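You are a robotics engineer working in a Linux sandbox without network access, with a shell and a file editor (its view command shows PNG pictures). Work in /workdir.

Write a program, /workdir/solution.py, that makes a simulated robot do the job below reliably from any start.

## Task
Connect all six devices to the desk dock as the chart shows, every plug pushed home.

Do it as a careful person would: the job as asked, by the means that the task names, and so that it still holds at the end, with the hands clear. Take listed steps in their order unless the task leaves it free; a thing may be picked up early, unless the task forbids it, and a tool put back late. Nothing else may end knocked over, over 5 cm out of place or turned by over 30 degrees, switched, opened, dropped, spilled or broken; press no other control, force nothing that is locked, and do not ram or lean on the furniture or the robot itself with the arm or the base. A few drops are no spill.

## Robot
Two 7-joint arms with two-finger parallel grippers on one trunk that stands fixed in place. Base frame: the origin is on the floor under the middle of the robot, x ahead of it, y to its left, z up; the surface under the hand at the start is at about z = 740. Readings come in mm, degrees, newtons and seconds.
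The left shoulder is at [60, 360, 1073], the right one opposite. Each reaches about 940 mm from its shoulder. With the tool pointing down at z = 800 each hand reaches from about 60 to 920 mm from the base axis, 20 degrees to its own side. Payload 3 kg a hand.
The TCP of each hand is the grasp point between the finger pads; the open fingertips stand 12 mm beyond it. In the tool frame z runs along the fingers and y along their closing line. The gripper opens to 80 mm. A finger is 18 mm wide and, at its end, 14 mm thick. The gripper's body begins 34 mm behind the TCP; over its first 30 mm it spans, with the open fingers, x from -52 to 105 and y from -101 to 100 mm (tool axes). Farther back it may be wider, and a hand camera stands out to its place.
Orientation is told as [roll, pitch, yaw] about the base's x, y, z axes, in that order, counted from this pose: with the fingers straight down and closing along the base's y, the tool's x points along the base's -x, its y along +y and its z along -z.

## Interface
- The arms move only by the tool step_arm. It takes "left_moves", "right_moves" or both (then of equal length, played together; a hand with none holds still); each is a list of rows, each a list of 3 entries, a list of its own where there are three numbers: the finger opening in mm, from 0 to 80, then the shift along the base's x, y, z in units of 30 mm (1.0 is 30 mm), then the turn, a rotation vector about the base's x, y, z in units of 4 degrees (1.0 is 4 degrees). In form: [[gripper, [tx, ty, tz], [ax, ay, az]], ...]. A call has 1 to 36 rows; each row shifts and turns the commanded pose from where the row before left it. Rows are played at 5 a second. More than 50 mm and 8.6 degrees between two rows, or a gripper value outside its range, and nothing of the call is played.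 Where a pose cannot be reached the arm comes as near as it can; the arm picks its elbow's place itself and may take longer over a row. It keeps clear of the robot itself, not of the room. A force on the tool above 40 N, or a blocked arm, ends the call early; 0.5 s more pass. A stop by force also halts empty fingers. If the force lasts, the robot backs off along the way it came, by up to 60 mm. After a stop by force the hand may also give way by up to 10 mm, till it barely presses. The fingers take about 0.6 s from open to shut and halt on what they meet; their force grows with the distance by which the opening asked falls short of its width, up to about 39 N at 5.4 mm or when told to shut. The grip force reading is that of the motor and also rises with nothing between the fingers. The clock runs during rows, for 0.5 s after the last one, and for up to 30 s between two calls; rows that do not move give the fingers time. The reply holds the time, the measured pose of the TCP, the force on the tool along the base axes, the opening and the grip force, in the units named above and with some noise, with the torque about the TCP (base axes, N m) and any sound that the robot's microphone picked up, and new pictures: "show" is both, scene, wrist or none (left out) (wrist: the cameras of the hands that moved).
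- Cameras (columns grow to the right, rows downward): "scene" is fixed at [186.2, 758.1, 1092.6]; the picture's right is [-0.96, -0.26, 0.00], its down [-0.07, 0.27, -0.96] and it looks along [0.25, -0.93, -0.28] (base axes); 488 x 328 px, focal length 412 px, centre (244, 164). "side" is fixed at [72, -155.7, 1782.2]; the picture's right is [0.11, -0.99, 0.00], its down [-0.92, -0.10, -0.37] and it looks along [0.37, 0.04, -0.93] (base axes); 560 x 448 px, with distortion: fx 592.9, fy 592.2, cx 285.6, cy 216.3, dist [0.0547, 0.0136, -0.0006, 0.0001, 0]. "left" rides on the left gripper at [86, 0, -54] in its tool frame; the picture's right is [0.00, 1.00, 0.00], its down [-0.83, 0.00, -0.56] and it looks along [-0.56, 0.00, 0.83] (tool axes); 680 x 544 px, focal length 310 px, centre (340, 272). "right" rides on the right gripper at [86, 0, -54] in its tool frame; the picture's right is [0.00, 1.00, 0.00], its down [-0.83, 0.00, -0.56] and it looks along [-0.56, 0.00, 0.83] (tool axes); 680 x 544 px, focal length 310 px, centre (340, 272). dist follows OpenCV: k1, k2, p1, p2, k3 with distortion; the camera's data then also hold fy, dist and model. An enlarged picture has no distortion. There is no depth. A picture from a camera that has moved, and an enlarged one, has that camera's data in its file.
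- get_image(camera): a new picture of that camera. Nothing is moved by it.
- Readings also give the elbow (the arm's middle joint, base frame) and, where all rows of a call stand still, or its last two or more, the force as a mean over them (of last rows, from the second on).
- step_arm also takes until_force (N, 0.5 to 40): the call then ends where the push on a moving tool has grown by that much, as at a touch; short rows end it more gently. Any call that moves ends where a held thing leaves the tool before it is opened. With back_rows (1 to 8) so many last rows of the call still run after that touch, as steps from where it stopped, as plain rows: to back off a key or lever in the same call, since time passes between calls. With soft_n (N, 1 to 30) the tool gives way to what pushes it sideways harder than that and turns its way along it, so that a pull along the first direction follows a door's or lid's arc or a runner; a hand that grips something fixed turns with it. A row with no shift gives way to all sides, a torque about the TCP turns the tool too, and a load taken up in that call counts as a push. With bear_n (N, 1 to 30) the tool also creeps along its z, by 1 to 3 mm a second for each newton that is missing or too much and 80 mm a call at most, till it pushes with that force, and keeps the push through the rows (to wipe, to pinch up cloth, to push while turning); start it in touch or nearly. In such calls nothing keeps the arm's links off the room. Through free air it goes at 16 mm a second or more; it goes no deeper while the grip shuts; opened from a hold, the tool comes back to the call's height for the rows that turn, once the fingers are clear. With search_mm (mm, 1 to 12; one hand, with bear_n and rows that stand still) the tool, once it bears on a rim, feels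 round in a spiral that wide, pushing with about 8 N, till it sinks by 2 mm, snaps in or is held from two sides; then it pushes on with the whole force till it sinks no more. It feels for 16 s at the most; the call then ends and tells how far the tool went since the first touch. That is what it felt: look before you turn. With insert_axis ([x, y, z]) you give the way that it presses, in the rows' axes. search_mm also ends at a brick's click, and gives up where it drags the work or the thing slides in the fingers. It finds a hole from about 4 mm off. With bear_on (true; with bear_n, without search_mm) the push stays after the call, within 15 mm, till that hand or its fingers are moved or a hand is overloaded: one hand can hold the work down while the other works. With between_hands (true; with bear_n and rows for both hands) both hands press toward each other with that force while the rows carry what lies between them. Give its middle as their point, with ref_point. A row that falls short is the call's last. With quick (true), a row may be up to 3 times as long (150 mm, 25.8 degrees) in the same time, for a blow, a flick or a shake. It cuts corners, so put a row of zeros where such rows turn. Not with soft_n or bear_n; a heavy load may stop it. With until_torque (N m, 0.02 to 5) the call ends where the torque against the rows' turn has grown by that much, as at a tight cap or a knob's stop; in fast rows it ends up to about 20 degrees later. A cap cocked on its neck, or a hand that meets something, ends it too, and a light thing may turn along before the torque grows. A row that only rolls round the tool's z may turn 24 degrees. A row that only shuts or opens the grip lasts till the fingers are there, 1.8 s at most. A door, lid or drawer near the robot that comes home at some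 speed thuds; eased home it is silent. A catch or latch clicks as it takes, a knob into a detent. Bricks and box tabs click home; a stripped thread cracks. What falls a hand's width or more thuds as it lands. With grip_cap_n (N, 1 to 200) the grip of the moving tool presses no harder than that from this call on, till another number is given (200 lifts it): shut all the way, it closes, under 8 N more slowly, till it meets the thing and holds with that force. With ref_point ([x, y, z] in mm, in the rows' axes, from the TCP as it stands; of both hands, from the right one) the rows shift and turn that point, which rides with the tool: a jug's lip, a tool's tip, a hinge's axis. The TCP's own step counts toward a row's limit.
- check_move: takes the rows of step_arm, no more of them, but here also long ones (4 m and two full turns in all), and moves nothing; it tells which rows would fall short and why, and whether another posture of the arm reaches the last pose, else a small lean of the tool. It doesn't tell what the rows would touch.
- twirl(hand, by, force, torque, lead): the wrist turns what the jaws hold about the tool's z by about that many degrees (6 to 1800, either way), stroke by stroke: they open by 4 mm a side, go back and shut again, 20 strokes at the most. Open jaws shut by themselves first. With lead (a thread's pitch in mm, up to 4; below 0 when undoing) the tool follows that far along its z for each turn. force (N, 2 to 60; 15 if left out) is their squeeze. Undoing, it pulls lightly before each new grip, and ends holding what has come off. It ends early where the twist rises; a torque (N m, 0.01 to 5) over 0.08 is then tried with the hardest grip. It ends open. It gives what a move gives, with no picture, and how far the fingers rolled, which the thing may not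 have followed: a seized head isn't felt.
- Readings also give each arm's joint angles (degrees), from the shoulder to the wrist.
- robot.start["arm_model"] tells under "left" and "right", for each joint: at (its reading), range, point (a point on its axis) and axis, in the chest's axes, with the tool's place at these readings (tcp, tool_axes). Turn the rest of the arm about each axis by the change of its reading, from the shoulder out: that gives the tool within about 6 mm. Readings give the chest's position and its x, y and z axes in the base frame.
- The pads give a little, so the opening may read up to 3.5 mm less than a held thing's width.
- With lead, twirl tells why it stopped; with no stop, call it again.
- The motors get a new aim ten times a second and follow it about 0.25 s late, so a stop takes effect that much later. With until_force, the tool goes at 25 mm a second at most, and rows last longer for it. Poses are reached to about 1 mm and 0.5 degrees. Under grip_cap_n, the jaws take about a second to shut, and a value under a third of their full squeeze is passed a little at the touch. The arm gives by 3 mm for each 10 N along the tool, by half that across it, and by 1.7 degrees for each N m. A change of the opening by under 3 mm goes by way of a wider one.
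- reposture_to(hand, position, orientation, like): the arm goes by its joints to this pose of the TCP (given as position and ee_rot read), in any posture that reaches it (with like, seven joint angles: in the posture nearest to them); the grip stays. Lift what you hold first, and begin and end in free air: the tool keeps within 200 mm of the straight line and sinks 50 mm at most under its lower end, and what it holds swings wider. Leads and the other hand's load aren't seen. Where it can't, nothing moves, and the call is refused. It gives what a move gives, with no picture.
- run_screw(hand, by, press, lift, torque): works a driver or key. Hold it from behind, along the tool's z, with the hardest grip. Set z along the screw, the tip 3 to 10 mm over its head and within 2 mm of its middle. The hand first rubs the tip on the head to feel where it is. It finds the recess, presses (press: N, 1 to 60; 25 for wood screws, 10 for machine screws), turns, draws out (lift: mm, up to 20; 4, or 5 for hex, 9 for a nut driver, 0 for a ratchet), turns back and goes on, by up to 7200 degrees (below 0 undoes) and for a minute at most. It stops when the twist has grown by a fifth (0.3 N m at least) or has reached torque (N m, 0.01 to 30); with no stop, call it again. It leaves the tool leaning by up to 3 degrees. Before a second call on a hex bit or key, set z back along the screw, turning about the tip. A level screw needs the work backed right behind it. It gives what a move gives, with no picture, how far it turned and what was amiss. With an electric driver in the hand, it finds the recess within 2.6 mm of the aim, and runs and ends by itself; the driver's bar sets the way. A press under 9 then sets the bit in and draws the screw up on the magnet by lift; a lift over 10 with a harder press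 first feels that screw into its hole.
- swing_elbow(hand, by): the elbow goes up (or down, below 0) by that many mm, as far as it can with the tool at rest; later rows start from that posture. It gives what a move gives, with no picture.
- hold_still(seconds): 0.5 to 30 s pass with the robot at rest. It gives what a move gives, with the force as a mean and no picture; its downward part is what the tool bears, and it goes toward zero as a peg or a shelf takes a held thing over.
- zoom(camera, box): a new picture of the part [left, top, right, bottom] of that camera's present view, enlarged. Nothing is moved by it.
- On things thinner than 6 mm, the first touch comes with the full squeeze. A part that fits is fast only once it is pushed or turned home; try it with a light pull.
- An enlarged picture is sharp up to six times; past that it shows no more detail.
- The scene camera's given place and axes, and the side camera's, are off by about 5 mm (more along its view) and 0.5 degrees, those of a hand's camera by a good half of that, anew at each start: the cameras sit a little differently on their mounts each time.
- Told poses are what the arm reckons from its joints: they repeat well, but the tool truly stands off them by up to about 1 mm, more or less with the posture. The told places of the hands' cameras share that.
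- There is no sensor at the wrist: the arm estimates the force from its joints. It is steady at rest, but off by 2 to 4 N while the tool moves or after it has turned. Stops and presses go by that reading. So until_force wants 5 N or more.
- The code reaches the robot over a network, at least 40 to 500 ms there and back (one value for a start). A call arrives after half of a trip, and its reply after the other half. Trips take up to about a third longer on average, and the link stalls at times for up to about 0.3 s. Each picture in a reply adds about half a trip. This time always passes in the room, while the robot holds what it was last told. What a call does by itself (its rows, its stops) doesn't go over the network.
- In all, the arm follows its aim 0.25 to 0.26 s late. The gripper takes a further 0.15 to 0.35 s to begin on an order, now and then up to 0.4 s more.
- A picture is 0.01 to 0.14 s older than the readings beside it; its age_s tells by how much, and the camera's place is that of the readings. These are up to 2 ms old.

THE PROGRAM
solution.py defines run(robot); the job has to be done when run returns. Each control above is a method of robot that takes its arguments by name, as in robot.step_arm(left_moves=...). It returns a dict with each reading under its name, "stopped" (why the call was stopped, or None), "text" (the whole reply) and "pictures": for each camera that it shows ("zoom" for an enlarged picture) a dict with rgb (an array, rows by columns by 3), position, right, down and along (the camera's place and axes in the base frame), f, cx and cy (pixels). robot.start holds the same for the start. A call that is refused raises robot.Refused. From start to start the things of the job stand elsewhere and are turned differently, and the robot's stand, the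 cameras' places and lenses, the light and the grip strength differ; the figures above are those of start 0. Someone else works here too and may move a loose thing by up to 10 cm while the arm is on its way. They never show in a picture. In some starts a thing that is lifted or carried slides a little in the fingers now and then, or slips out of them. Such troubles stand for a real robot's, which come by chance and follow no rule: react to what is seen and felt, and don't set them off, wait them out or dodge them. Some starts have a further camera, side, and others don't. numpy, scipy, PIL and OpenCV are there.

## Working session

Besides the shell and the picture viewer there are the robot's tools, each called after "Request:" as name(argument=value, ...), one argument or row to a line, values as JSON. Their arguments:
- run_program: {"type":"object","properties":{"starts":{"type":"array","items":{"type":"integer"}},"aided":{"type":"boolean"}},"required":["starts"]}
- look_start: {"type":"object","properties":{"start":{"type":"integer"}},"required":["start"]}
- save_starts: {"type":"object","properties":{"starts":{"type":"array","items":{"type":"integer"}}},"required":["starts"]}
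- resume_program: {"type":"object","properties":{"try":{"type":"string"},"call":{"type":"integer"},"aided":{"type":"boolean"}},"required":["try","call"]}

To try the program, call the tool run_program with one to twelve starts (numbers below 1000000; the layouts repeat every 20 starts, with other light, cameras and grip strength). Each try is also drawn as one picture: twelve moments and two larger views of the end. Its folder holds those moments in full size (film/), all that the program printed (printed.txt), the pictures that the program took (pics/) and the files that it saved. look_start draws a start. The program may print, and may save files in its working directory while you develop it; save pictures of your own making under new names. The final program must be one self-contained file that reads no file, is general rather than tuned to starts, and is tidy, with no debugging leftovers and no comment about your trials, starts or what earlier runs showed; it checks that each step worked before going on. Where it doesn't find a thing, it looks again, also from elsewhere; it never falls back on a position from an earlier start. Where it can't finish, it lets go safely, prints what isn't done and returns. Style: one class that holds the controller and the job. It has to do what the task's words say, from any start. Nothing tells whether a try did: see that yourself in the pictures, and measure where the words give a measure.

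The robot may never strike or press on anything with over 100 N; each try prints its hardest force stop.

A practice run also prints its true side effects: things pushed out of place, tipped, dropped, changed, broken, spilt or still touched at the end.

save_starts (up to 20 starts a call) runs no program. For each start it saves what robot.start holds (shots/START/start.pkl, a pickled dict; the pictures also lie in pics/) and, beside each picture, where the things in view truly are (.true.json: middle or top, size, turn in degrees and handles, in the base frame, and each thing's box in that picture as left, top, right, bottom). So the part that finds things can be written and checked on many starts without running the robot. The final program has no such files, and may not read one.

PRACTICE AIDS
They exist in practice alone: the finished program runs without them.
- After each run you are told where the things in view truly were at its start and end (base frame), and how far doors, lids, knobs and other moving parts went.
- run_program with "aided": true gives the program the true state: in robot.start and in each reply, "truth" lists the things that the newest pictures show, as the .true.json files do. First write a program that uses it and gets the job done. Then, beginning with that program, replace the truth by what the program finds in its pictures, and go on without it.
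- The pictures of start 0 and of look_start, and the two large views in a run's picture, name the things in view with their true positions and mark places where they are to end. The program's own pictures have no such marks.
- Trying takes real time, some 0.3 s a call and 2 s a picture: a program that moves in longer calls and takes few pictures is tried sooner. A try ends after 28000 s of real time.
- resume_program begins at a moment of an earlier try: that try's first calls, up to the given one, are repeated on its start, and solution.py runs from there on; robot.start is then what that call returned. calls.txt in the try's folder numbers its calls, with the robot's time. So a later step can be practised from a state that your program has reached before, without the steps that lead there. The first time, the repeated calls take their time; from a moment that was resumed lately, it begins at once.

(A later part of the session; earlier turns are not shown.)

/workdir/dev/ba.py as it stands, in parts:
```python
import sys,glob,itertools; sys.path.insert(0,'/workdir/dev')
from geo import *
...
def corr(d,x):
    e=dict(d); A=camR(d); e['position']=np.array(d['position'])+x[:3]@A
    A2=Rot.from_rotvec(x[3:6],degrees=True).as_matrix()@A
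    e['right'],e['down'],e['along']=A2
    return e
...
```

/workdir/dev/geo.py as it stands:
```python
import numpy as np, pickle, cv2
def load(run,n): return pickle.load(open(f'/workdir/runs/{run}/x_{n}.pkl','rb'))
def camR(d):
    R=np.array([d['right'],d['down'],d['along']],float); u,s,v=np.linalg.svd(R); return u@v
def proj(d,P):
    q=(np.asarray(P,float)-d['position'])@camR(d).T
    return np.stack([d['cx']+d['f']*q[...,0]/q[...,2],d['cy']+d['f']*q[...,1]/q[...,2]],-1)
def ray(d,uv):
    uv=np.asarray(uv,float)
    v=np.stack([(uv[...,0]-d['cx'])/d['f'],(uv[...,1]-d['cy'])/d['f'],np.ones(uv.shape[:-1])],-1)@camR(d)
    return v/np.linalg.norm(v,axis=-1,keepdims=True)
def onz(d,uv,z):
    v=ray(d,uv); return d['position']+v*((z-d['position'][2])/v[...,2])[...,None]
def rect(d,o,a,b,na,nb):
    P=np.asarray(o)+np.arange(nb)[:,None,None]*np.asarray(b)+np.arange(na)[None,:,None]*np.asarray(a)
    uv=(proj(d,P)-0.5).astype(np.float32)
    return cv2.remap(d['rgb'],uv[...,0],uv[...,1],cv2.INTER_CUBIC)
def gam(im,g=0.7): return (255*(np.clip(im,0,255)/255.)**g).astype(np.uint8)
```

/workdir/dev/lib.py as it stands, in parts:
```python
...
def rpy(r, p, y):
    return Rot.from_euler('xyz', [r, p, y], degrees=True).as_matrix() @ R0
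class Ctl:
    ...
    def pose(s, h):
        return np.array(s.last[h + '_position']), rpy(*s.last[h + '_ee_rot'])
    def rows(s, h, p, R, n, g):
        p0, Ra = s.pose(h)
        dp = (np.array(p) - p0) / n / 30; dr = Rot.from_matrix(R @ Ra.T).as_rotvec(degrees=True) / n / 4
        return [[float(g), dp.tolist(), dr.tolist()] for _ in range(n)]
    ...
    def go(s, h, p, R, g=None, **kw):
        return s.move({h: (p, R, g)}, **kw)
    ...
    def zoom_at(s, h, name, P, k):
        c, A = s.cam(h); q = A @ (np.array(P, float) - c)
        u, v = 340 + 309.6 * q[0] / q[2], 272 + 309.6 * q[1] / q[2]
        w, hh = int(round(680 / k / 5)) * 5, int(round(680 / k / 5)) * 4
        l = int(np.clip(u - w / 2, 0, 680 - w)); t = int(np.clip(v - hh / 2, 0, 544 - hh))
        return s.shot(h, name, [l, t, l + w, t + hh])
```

View /workdir/v/a.png

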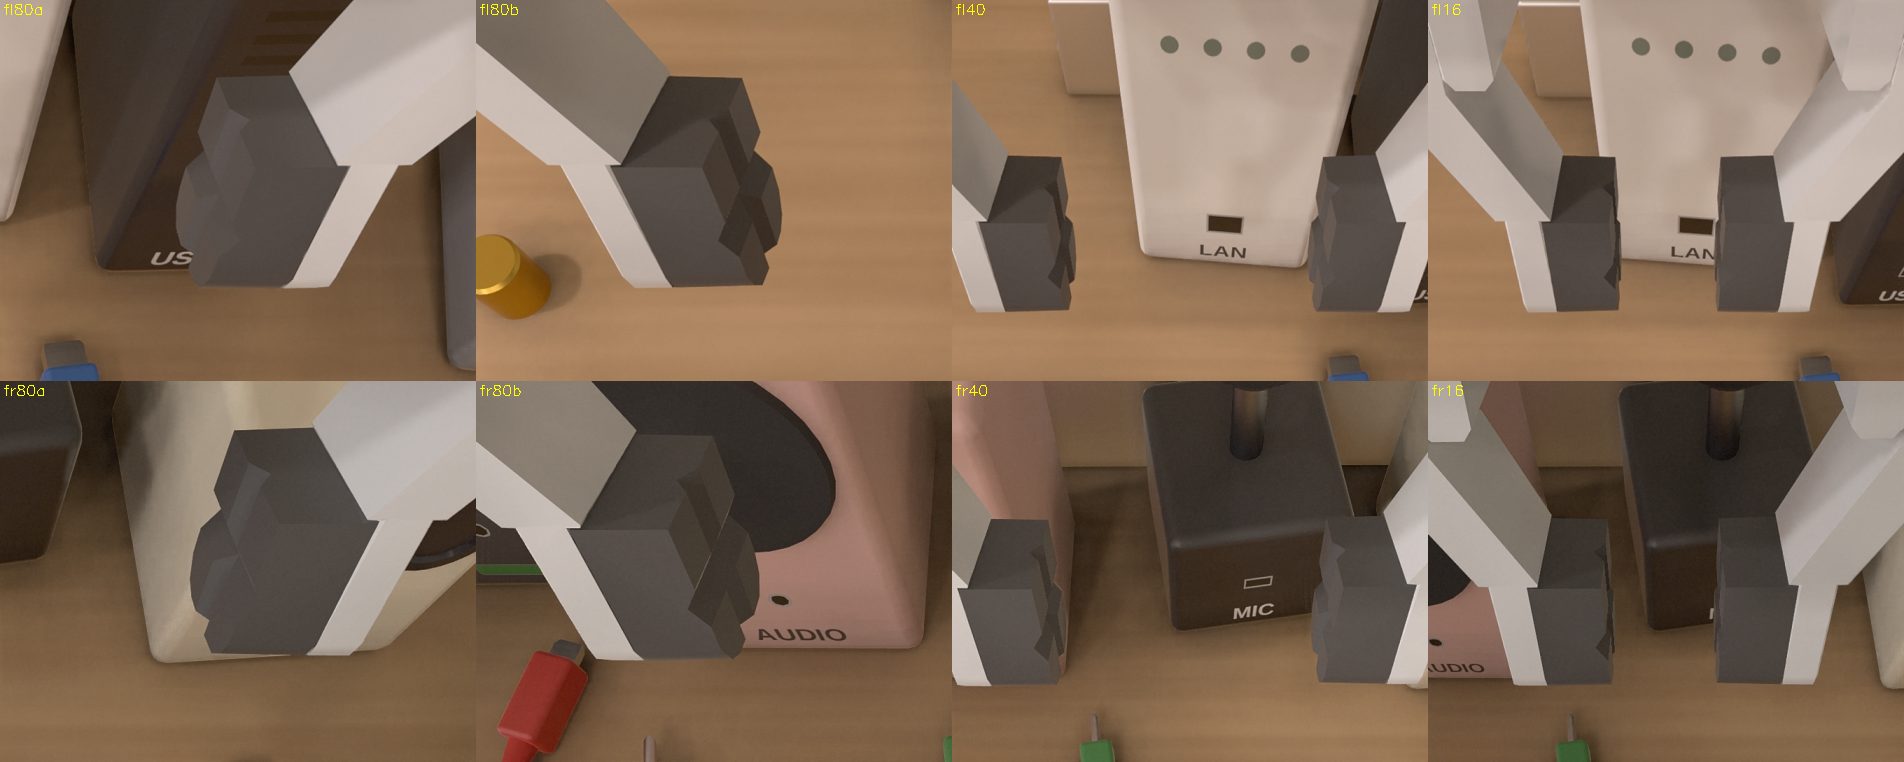

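```bash
cd /workdir; cat > dev/meas.py <<'EOF'
import sys,glob; sys.path.insert(0,'/workdir/dev')
from geo import *
from ba import corr
from scipy.optimize import minimize
cal=pickle.load(open('/workdir/dev/cal.pkl','rb'))
def L(run,n):
    d=load(run,n); return corr(d,cal[d['cam']])
def face(d,p,u0,u1,z0,z1,res):
    a=np.radians(p[2]); t=np.array([np.sin(a),-np.cos(a),0])  # to the right as seen from the robot
    o=np.array([p[0],p[1],740+z1])+u0*t
    return rect(d,o,t*res,[0,0,-res],int((u1-u0)/res),int((z1-z0)/res))
def hp(im,s=4):
    g=im.astype(np.float32).mean(2); g=cv2.GaussianBlur(g,(0,0),1.0)-cv2.GaussianBlur(g,(0,0),s); return g/ (np.linalg.norm(g)+1e-6)
DEV={'router':([558,318,-5],['router_6','router_2','router_w'],['router1','router2']),
'drive':([538,233,0],['drive_6','drive_2'],['drive1','drive2']),
'dock':([562,-60,0],['dockB_2','dockA_2','dockB_6'],['cl0','cl1','cl2']),
'spk':([538,-246,0],['spk_6','spk_2'],['spk1','spk2']),
'mic':([565,-358,11],['mic_6','mic_2'],['mic1','mic2']),
'proj':([535,-460,5],['proj_6','proj_2'],['proj1','proj2']),
'bank':([500,120,-8],['bank_2'],['bank1','bank2'])}
if __name__=='__main__':
    out={}
    for n,(p,a,b) in DEV.items():
        A=L('003_start1',a[0]); Bs=[L('005_start1',k) for k in b]
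        box=(-20,20,4,36) if n not in('dock','bank') else ((-50,50,4,55) if n=='dock' else (-30,30,30,56))
        def cost(q,s=4):
            pp=[q[0],p[1],q[1]]; r=hp(face(A,pp,*box,.25),s)
            return -sum((r*hp(face(B,pp,*box,.25),s)).sum() for B in Bs)/len(Bs)
        best=min(((cost([x,y],8),x,y) for x in p[0]+np.arange(-6,7,1.5) for y in p[2]+np.arange(-6,7,3)))
        s=minimize(cost,best[1:],method='Nelder-Mead',options=dict(initial_simplex=np.array(best[1:])+[[0,0],[.5,0],[0,1]],xatol=.02))
        out[n]=[s.x[0],p[1],s.x[1]]; print(n,np.round(out[n],2),s.fun)
    pickle.dump(out,open('/workdir/dev/poses.pkl','wb'))
EOF
python3 dev/meas.py; python3 - <<'EOF'
import sys; sys.path.insert(0,'/workdir/dev')
from meas import *
P=pickle.load(open('dev/poses.pkl','rb'))
ims=[]
for n in ('router','drive','spk','mic','proj'):
    d=L('003_start1',DEV[n][1][0]); 
    im=gam(face(d,P[n],-25,25,-2,40,.1))[:,:,::-1].copy()
    for z in range(0,41,5):
        cv2.line(im,(0,(40-z)*10),(12,(40-z)*10),(0,255,255)); cv2.putText(im,str(z),(14,(40-z)*10+4),0,.4,(0,255,255))
    for u in range(-25,26,5):
        cv2.line(im,((u+25)*10,0),((u+25)*10,12),(0,255,255)); cv2.putText(im,str(u),((u+25)*10-6,24),0,.4,(0,255,255))
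    ims.append(im)
d=L('003_start1','dockB_2'); 
top=np.hstack(ims[:3]); bot=np.hstack(ims[3:]+[ims[0]*0])
im=gam(face(L('003_start1','dockB_w'),P['dock'],-125,125,-2,68,1/6))[:,:,::-1].copy()
a=gam(face(L('003_start1','dockA_2'),P['dock'],-125,125,-2,68,1/6))[:,:,::-1]; b=gam(face(L('003_start1','dockC_2'),P['dock'],-125,125,-2,68,1/6))[:,:,::-1];c=gam(face(d,P['dock'],-125,125,-2,68,1/6))[:,:,::-1]
im=np.hstack([a[:,:500],c[:,500:1050],b[:,1050:]]).copy()
for z in range(0,68,10):
    cv2.line(im,(0,(68-z)*6),(12,(68-z)*6),(0,255,255)); cv2.putText(im,str(z),(14,(68-z)*6+4),0,.4,(0,255,255))
for u in range(-120,126,10):
    cv2.line(im,((u+125)*6,0),((u+125)*6,12),(0,255,255)); cv2.putText(im,str(u),((u+125)*6-6,24),0,.4,(0,255,255))
cv2.imwrite('v/a.png',np.vstack([top,bot,im[:,:1500]]))
EOF
```

```text
router [551.96 318.    -4.76] -0.7761436700820923
drive [532.35 233.     1.31] -0.5966362357139587
dock [ 5.5745e+02 -6.0000e+01  1.1000e-01] -0.7248151898384094
spk [ 533.63 -246.     -0.64] -0.7672462463378906
mic [ 559.53 -358.      8.25] -0.7154834270477295
proj [ 529.95 -460.      3.75] -0.7441623210906982
bank [495.58 120.    -7.08] -0.8023438453674316
```

View /workdir/v/a.png

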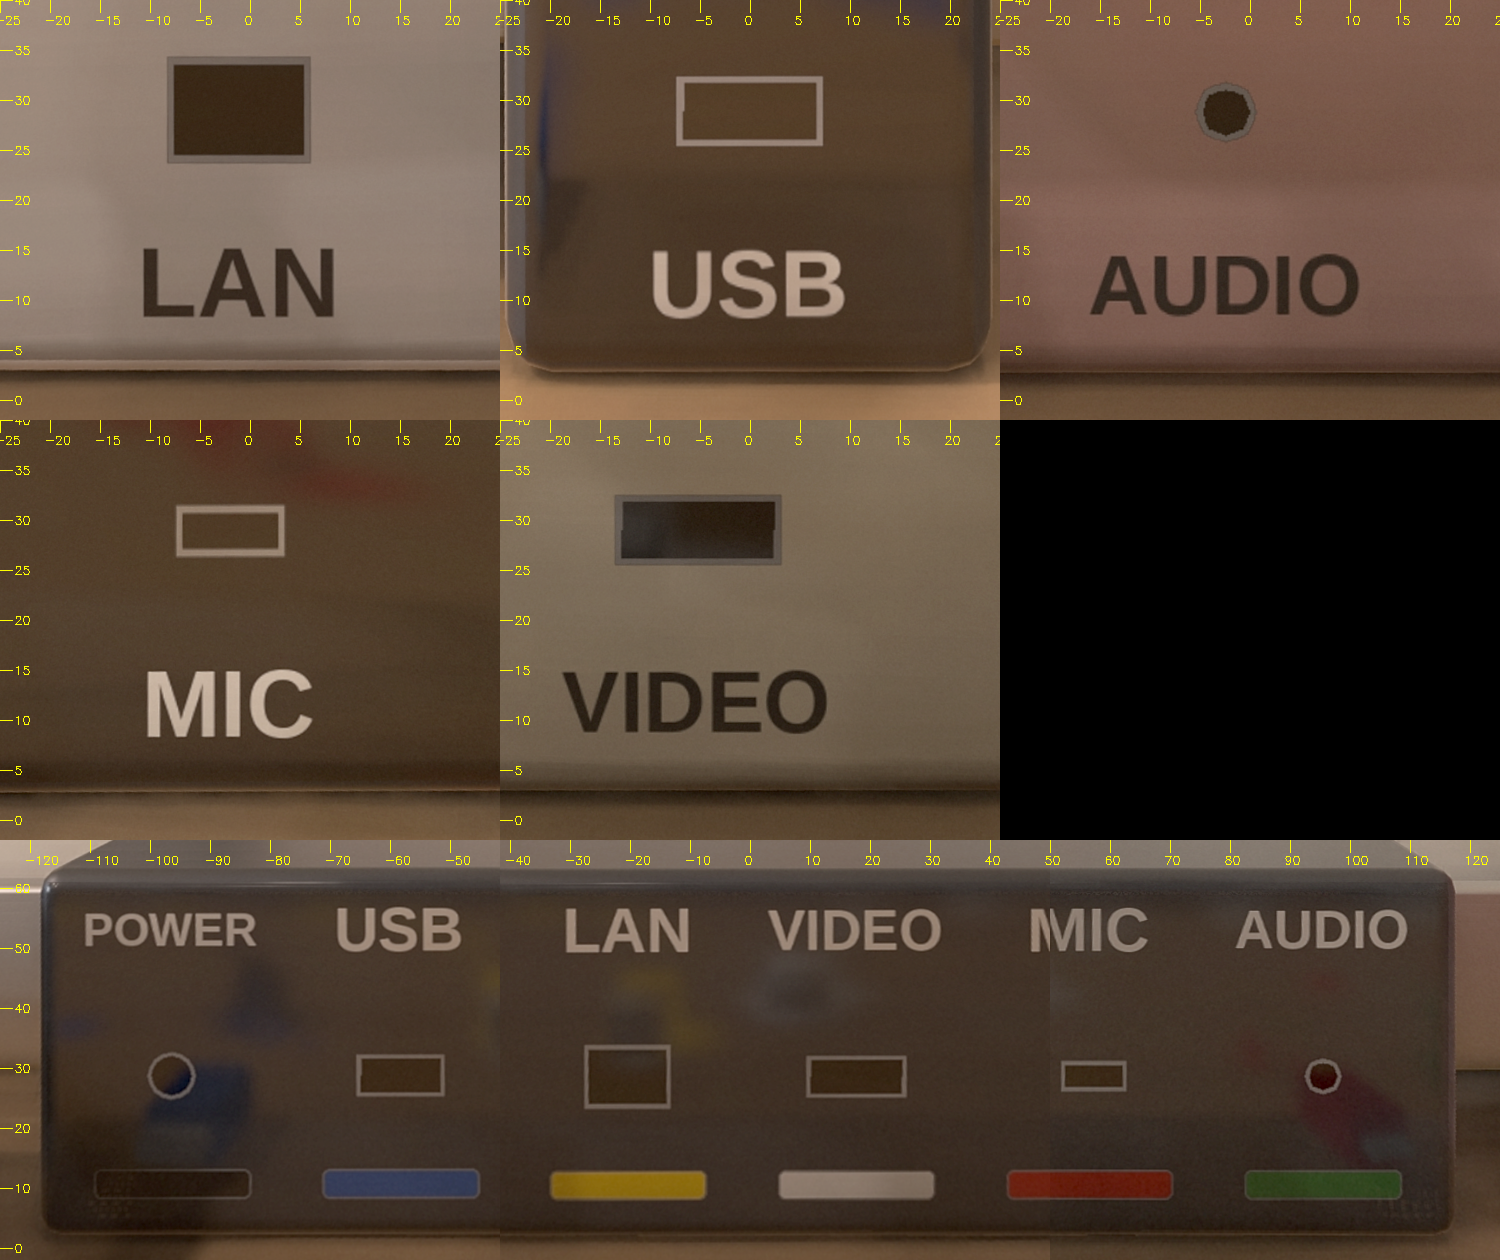

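```bash
cd /workdir; python3 - <<'EOF'
import sys; sys.path.insert(0,'/workdir/dev')
from meas import *
P=pickle.load(open('dev/poses.pkl','rb'))
ims=[];tops=[]
def grid(im,u0,v1,k,step=10):
    h,w=im.shape[:2]
    for z in range(int(np.ceil((v1-h/k)/step)*step),v1,step):
        r=int((v1-z)*k); im[r,::4]=(0,255,255); cv2.putText(im,str(z),(0,r-1),0,.33,(0,255,255))
    for u in range(int(np.ceil(u0/step)*step),int(u0+w/k),step):
        c=int((u-u0)*k); im[::4,c]=(0,255,255)
        if u%20==0: cv2.putText(im,str(u),(c-6,h-4),0,.33,(0,255,255))
    return im
for n in ('router','drive','bank','spk','mic','proj'):
    d=L('005_start1',n+'1')
    ims.append(grid(gam(face(d,P[n],-52,52,-5,135,1/3))[:,:,::-1].copy(),-52,135,3))
    d=L('005_start1',n+'2')
    tops.append(grid(gam(face(d,P[n],-52,52,-5,135,1/3))[:,:,::-1].copy(),-52,135,3))
cv2.imwrite('v/a.png',np.vstack([np.hstack(ims),np.hstack(tops)]))
EOF
```

```text
(no output)
```

View /workdir/v/a.png

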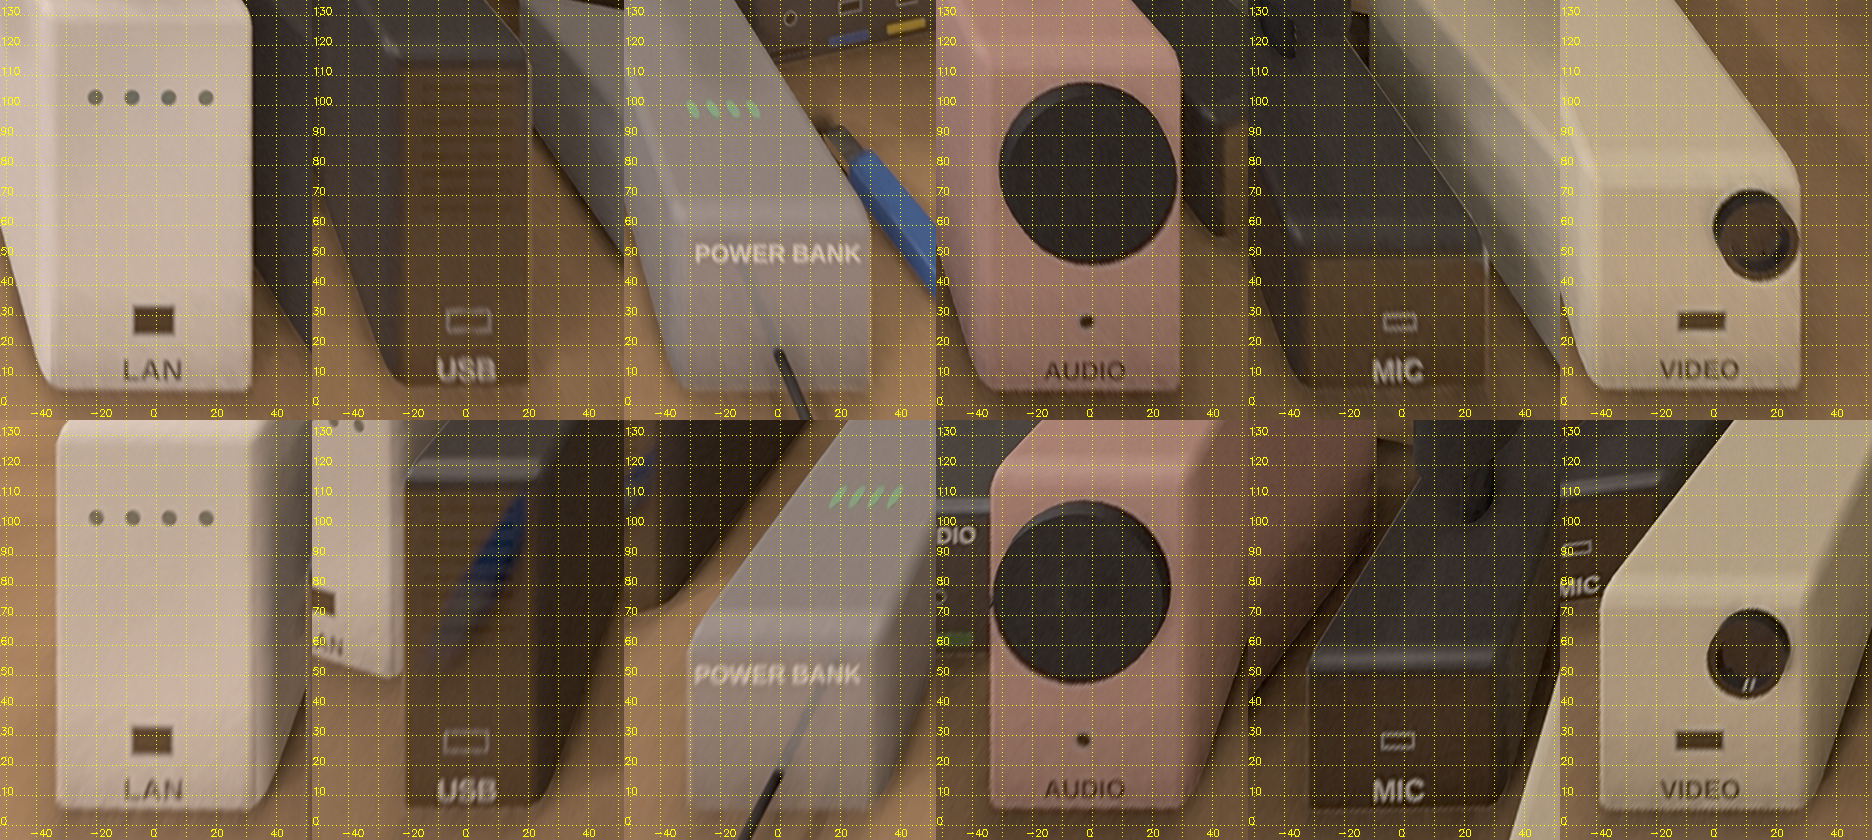

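```bash
cd /workdir; python3 - <<'EOF'
import sys; sys.path.insert(0,'/workdir/dev')
from meas import *
P=pickle.load(open('dev/poses.pkl','rb'))
ims=[];tops=[]
def grid(im,u0,v1,k,step=10):
    h,w=im.shape[:2]
    for z in range(int(np.ceil((v1-h/k)/step)*step),v1,step):
        r=min(h-1,int((v1-z)*k)); im[r,::4]=(0,255,255); cv2.putText(im,str(z),(0,r-1),0,.33,(0,255,255))
    for u in range(int(np.ceil(u0/step)*step),int(u0+w/k),step):
        c=int((u-u0)*k); im[::4,c]=(0,255,255)
        if u%20==0: cv2.putText(im,str(u),(c-6,h-4),0,.33,(0,255,255))
    return im
def top(d,p,z,u0,u1,v0,v1,res):
    a=np.radians(p[2]); t=np.array([np.sin(a),-np.cos(a),0]); n=np.array([np.cos(a),np.sin(a),0])
    return rect(d,np.array([p[0],p[1],740+z])+u0*t+v1*n,t*res,-n*res,int((u1-u0)/res),int((v1-v0)/res))
for n,h in (('router',131),('drive',117),('bank',61),('spk',115),('mic',53),('proj',77)):
    ims.append(grid(gam(top(L('005_start1',n+'0'),P[n],h,-52,52,-12,115,1/3))[:,:,::-1].copy(),-52,115,3))
    tops.append(grid(gam(top(L('005_start1',n+'2'),P[n],h,-52,52,-12,115,1/3))[:,:,::-1].copy(),-52,115,3))
cv2.imwrite('v/a.png',np.vstack([np.hstack(ims),np.hstack(tops)]))
# hand profile
d=L('004_start1','hand2z')
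im=rect(d,[479-120,80,899.4+110],[.25,0,0],[0,0,-.25],800,520)
im=grid(gam(im)[:,:,::-1].copy(),-120,110,4)
d=L('005_start1','cl5')
im2=grid(gam(top(d,P['dock'],62,-130,130,-10,120,.25))[:,:,::-1].copy(),-130,120,4)
cv2.imwrite('v/b.png',np.hstack([im,im2]))
EOF
```

```text
(no output)
```

View /workdir/v/a.png

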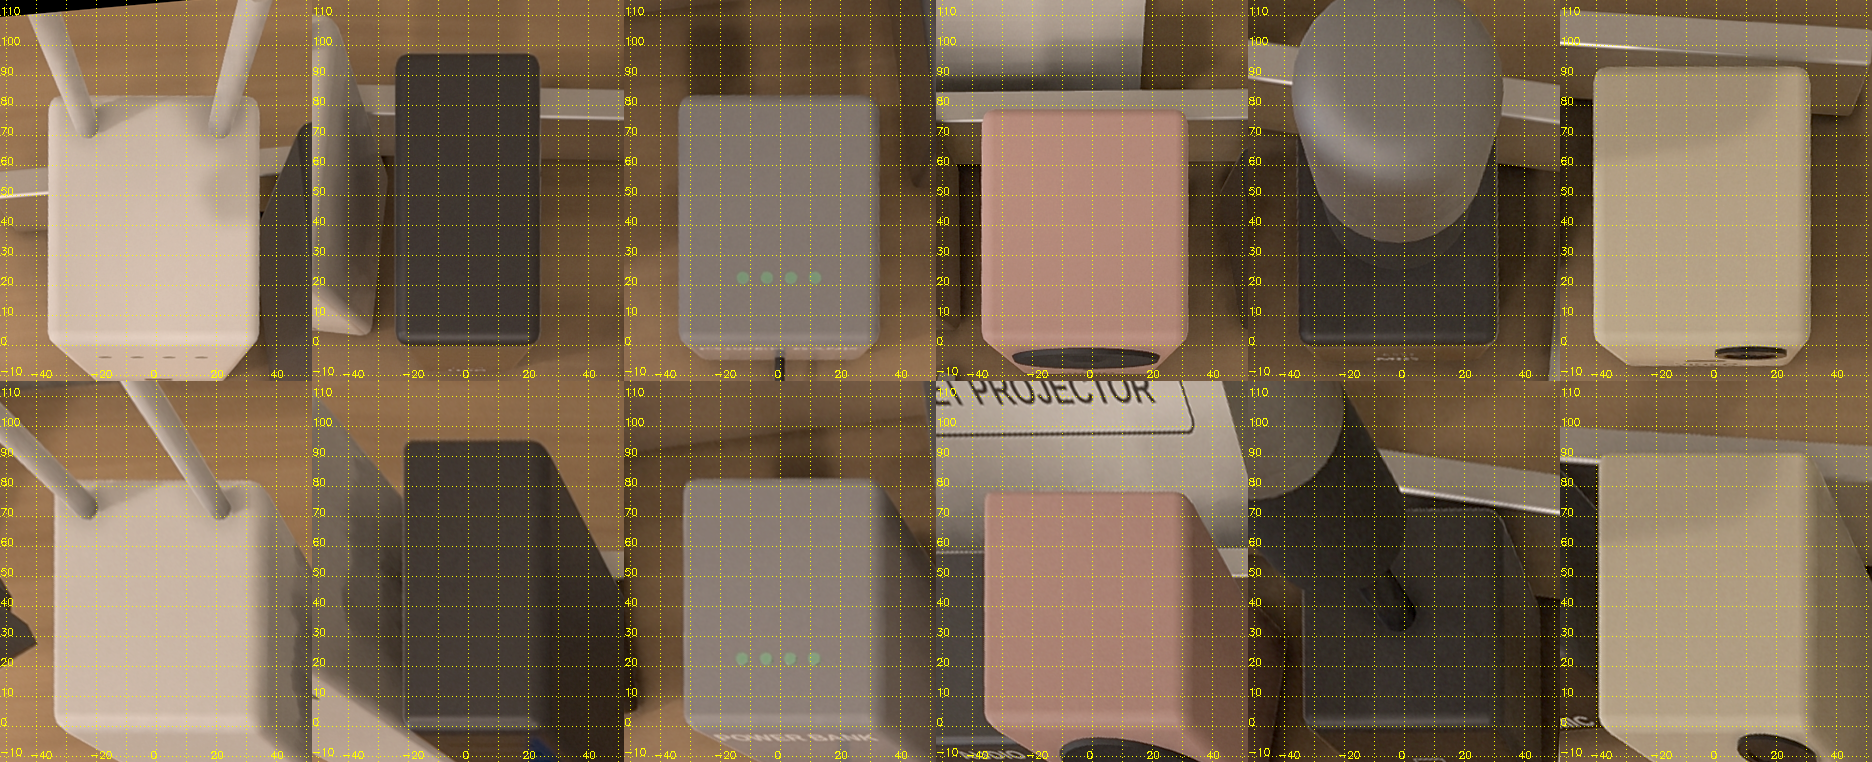

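View /workdir/v/b.png

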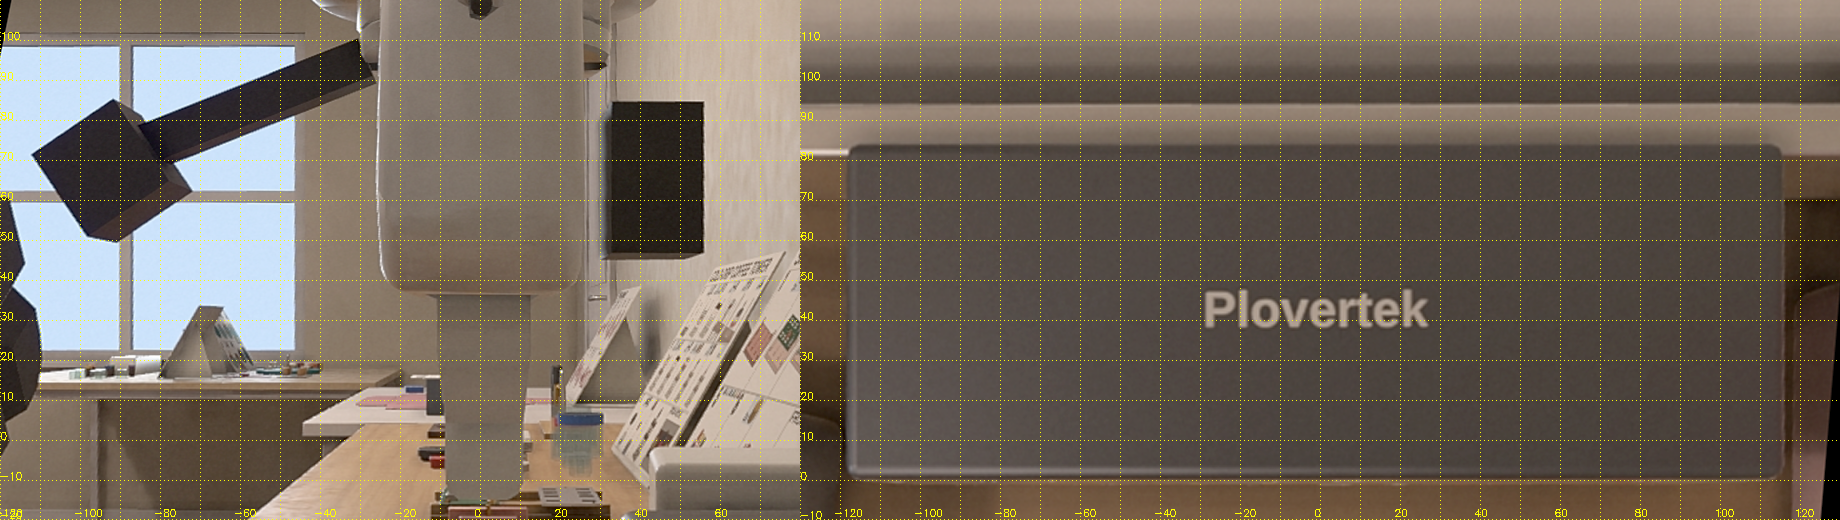

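```bash
cd /workdir; python3 - <<'EOF'
import sys; sys.path.insert(0,'/workdir/dev')
from meas import *
def grid(im,u0,v1,k,step=10):
    h,w=im.shape[:2]
    for z in range(int(np.ceil((v1-h/k)/step)*step),v1,step):
        r=min(h-1,int((v1-z)*k)); im[r,::6]=(0,255,255); cv2.putText(im,str(z),(0,r-1),0,.33,(0,255,255))
    for u in range(int(np.ceil(u0/step)*step),int(u0+w/k),step):
        c=int((u-u0)*k); im[::6,c]=(0,255,255)
    return im
def top(d,p,z,u0,u1,v0,v1,res):
    a=np.radians(p[2]); t=np.array([np.sin(a),-np.cos(a),0]); n=np.array([np.cos(a),np.sin(a),0])
    return rect(d,np.array([p[0],p[1],740+z])+u0*t+v1*n,t*res,-n*res,int((u1-u0)/res),int((v1-v0)/res))
ims=[];b=[]
for n,x,y,a,h,t in (('yel',421,336,3,14,8), ('blu',483,267,7,11,4.5), ('bla',415,36,-8,11,0), ('gre',490,-294,8,11,0), ('red',449,-388,-16,11,2.6), ('whi',410,-77,9,11,4.5)):
    d=L('004_start1',n+'_top')
    ims.append(grid(gam(top(d,(x,y,a),h,-15,15,-30,30,.1))[:,:,::-1].copy(),-15,30,10,5))
    b.append(grid(gam(top(d,(x,y,a),h/2+t/2,-15,15,-30,30,.1))[:,:,::-1].copy(),-15,30,10,5))
cv2.imwrite('v/a.png',np.vstack([np.hstack(ims),np.hstack(b)]))
EOF
```

```text
(no output)
```

View /workdir/v/a.png

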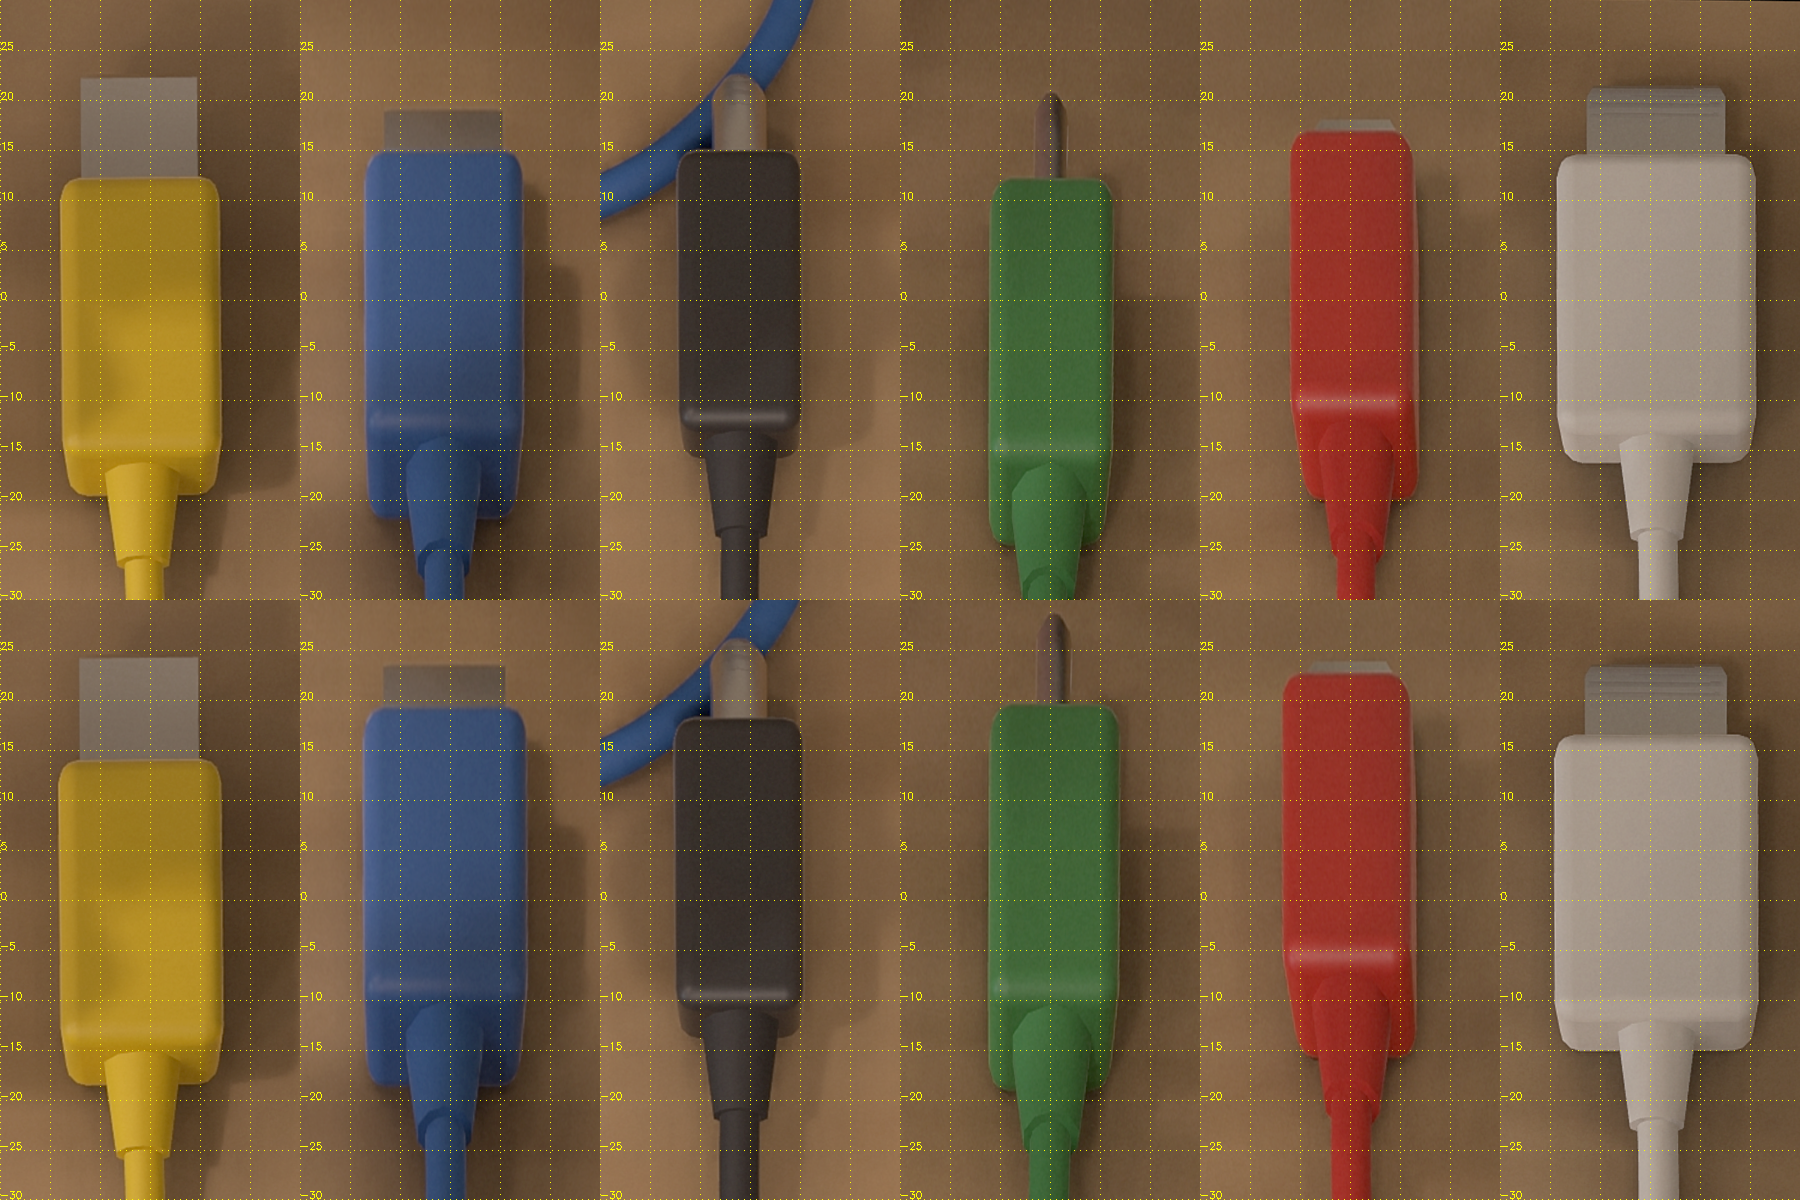

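```bash
cd /workdir; cat >> dev/lib.py <<'EOF'
    def fine(s, h, p, R, n=4, tol=.2):
        for k in range(n):
            p0, Ra = s.pose(h)
            if np.linalg.norm(p0 - p) < tol and np.degrees(Rot.from_matrix(R @ Ra.T).magnitude()) < .3: break
            s.go(h, p, R, still=1)
    def extra(s):
        return [l for l in s.last['text'].split('\n') if not any(l.startswith(k) for k in ('time', 'left_', 'right_', 'chest'))]
    def true(s, h, name):
        r = s.r.get_image(camera=h)
        return [(t['centre'], t['yaw'] + 90, t['tilt']) for t in r['truth'] if t['name'] == name]
def hd(a): return np.array([np.cos(np.radians(a)), np.sin(np.radians(a)), 0])
Z = np.array([0, 0, 1.])
EOF
cat > dev/e5.py <<'EOF'
def run(robot):
    c = Ctl(robot); h = 'left'
    th = -30
    a = 3; rear = np.array([421, 336, 0.]) - 15.5 * hd(a)
    R = rpy(0, th, a); P = rear + 1 * hd(a)
    c.go(h, P + Z * 860, rpy(0, 0, a), 34)
    print(robot.check_move(left_moves=c.rows(h, P + Z * 756, R, 1, 34))['text'])
    c.go(h, P + Z * 800, R)
    c.go(h, P + Z * 764, R, still=1); c.fine(h, P + Z * 764, R)
    c.zoom_at(h, 'pre', P + Z * 747, 3)
    c.go(h, P + Z * 748, R, step=1.5, until_force=6, still=0); print(c.extra())
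    zt = c.pose(h)[0][2]
    c.fine(h, P + Z * (zt + 1.8), R)
    zg = c.pose(h)[0][2] - 747
    c.go(h, c.pose(h)[0], R, 0, still=4); print(c.extra(), c.last['left_grasp_force'])
    c.zoom_at(h, 'grip', P + Z * 747, 5)
    c.go(h, P + Z * 780, R, still=1)
    c.zoom_at(h, 'lift', P + Z * (780 - zg), 5); print(c.true(h, 'yellow plug'))
    b = -4.76; port = np.array([551.87, 319.1, 768.9]); R = rpy(0, th, b)
    G = lambda gap: port - hd(b) * (39.5 + gap) + Z * zg
    c.go(h, G(40), R, still=1)
    c.zoom_at(h, 'far', port, 5)
    c.go(h, G(6), R, still=1); c.fine(h, G(6), R)
    c.zoom_at(h, 'near', port, 5); print(c.true(h, 'yellow plug'))
    for gap in np.arange(2, -26, -2.):
        c.go(h, G(gap), R, still=2, until_force=25); print(gap, c.extra(), c.last['left_wrist_torque'])
        if c.last['stopped']: break
    c.zoom_at(h, 'in', port, 5); print(c.true(h, 'yellow plug'))
    c.go('right', [470, -20, 860], rpy(0, -10, 70), 80, still=1)
    c.zoom_at('right', 'side', port + [-10, 0, 15], 5)
    c.go(h, c.pose(h)[0], R, 30, still=4); print(c.extra())
    c.go(h, c.pose(h)[0] + [-20, 0, 50], R, still=1); print(c.true(h, 'yellow plug'))
    c.zoom_at(h, 'after', port, 4)
    c.zoom_at('right', 'side2', port + [-10, 0, 0], 6)
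EOF
cat dev/lib.py dev/e5.py > solution.py
```

```text
(no output)
```

Request:
run_program(
  starts=[1],
  aided=true,
)

```text
start 1: the program ran to its end; ended at 52 s after 50 calls; force stops 2, the hardest at 50 N; side effects: none; picture: runs/006_start1/film.png
truly, at the start (base frame, mm): yellow lead middle [307.0, 144.0, 742.0]; yellow plug middle [443.0, -34.0, 747.0], turned -86.0 degrees; yellow plug middle [421.0, 336.0, 747.0], turned -87.0 degrees; blue lead middle [430.0, 151.0, 742.0]; blue plug middle [511.0, 38.0, 745.0], turned -83.0 degrees; blue plug middle [483.0, 267.0, 745.0], turned -83.0 degrees; black lead middle [388.0, 102.0, 744.0]; black plug middle [415.0, 36.0, 746.0], turned -98.0 degrees; green lead middle [418.0, -257.0, 743.0]; green plug middle [477.0, -202.0, 745.0], turned -82.0 degrees; green plug middle [490.0, -294.0, 745.0], turned -82.0 degrees; red lead middle [392.0, -251.0, 742.0]; red plug middle [513.0, -166.0, 745.0], turned -106.0 degrees; red plug middle [449.0, -388.0, 745.0], turned -106.0 degrees; white lead middle [318.0, -281.0, 742.0]; white plug middle [410.0, -77.0, 745.0], turned -81.0 degrees
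truly, at the end (base frame, mm): yellow lead middle [368.0, 150.0, 746.0]; yellow plug middle [443.0, -34.0, 747.0], turned -87.0 degrees; yellow plug middle [543.0, 318.0, 768.0], turned -94.0 degrees; blue lead middle [430.0, 151.0, 742.0]; blue plug middle [511.0, 38.0, 745.0], turned -83.0 degrees; blue plug middle [483.0, 267.0, 745.0], turned -83.0 degrees; black lead middle [388.0, 102.0, 744.0]; black plug middle [415.0, 36.0, 746.0], turned -98.0 degrees; green lead middle [418.0, -257.0, 743.0]; green plug middle [477.0, -202.0, 745.0], turned -82.0 degrees; green plug middle [490.0, -294.0, 745.0], turned -82.0 degrees; red lead middle [392.0, -251.0, 742.0]; red plug middle [513.0, -166.0, 745.0], turned -106.0 degrees; red plug middle [449.0, -388.0, 745.0], turned -106.0 degrees; white lead middle [318.0, -281.0, 742.0]; white plug middle [410.0, -77.0, 745.0], turned -81.0 degrees
.6 319.6 778.3] [-0.3, -29.4, -4.5] F [-32.5, -9.2, -4.1] w 15.1 t 43.3 None q [-95.9, -57.4, 118.3, 141.7, 129.6, 37.0, -84.3]
time: 43.3
left_position: [528.6, 319.6, 778.3]
left_ee_rot: [-0.3, -29.4, -4.5]
left_wrist_force: [-32.5, -9.2, -4.1]
left_mean force: [-32.4, -9.65, -3.99]
left_wrist_torque: [-0.08, 0.3, -0.2]
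left_gripper_width: 15.1
left_grasp_force: 42.7
left_joint angles: [-95.9, -57.4, 118.3, 141.7, 129.6, 37.0, -84.3]
left_elbow: [162.1, 81.9, 1209.9]
right_position: [569.7, -335.3, 1076.5]
right_ee_rot: [0.0, -0.1, 0.0]
right_wrist_force: [1.1, -0.7, -0.1]
right_mean force: [1.15, -0.76, -0.01]
right_wrist_torque: [0.01, 0.08, -0.01]
right_gripper_width: 80.0
right_grasp_force: 0.0
right_joint angles: [0.8, -6.4, 2.0, 125.3, 0.2, 61.1, 2.6]
right_elbow: [107.1, -356.9, 1395.8]
left joints allow a turn about the tool's z of: [150.0, -270.0]
chest position: [-0.4, -0.2, 1072.8]
chest axes: [[1.0, 0.0, 0.0006], [0.0, 1.0, 0.0002], [-0.0006, -0.0002, 1.0]]
stops so far: 1, the hardest at 40 N
-20.0 ["left joints allow a turn about the tool's z of: [150.0, -270.0]", 'stops so far: 1, the hardest at 40 N'] [-0.08, 0.3, -0.2]
move left [534.4 320.6 778.7] got [528.5 319.9 778.2] [-0.2, -29.7, -4.7] F [-6.7, -0.5, 3.4] w 14.8 t 44.3 stopped in row 2 (left hand): the force on the tool passed its limit at 50 N (the readings are from after the stop); the commanded pose is now the measured one q [-96.0, -57.2, 118.4, 141.8, 130.2, 36.7, -85.2]
-22.0 ["left joints allow a turn about the tool's z of: [150.0, -270.0]", 'stops so far: 2, the hardest at 50 N', 'stopped in row 2 (left hand): the force on the tool passed its limit at 50 N (the readings are from after the stop); the commanded pose is now the measured one'] [0.11, 0.08, -0.01]
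[([443.0, -34.0, 747.0], 3.0, 90), ([543.0, 318.0, 768.0], -5.0, 89)]
move right [470 -20 860] got [469.9 -20.5 859.4] [-0.1, -9.9, 70.1] F [-0.1, -7.0, 0.3] w 80.0 t 47.9 None q [20.3, 16.7, 18.0, 136.9, 0.6, 18.9, -33.3]
move left [528.6 319.8 778.2] got [529.7 320.1 778.5] [0.1, -30.1, -4.8] F [0.4, -0.7, 1.3] w 29.9 t 50.2 None q [-95.8, -57.6, 118.4, 141.7, 130.9, 36.6, -85.3]
["left joints allow a turn about the tool's z of: [150.0, -270.0]", 'stops so far: 2, the hardest at 50 N']
move left [509.7 320.1 828.5] got [509.2 319.7 827.5] [-0.1, -29.7, -4.7] F [-1.7, -0.1, -0.2] w 29.9 t 51.4 None q [-88.2, -49.0, 110.3, 147.9, 123.0, 33.3, -83.2]
[([443.0, -34.0, 747.0], 3.0, 90), ([543.0, 318.0, 768.0], -4.0, 89)]
```

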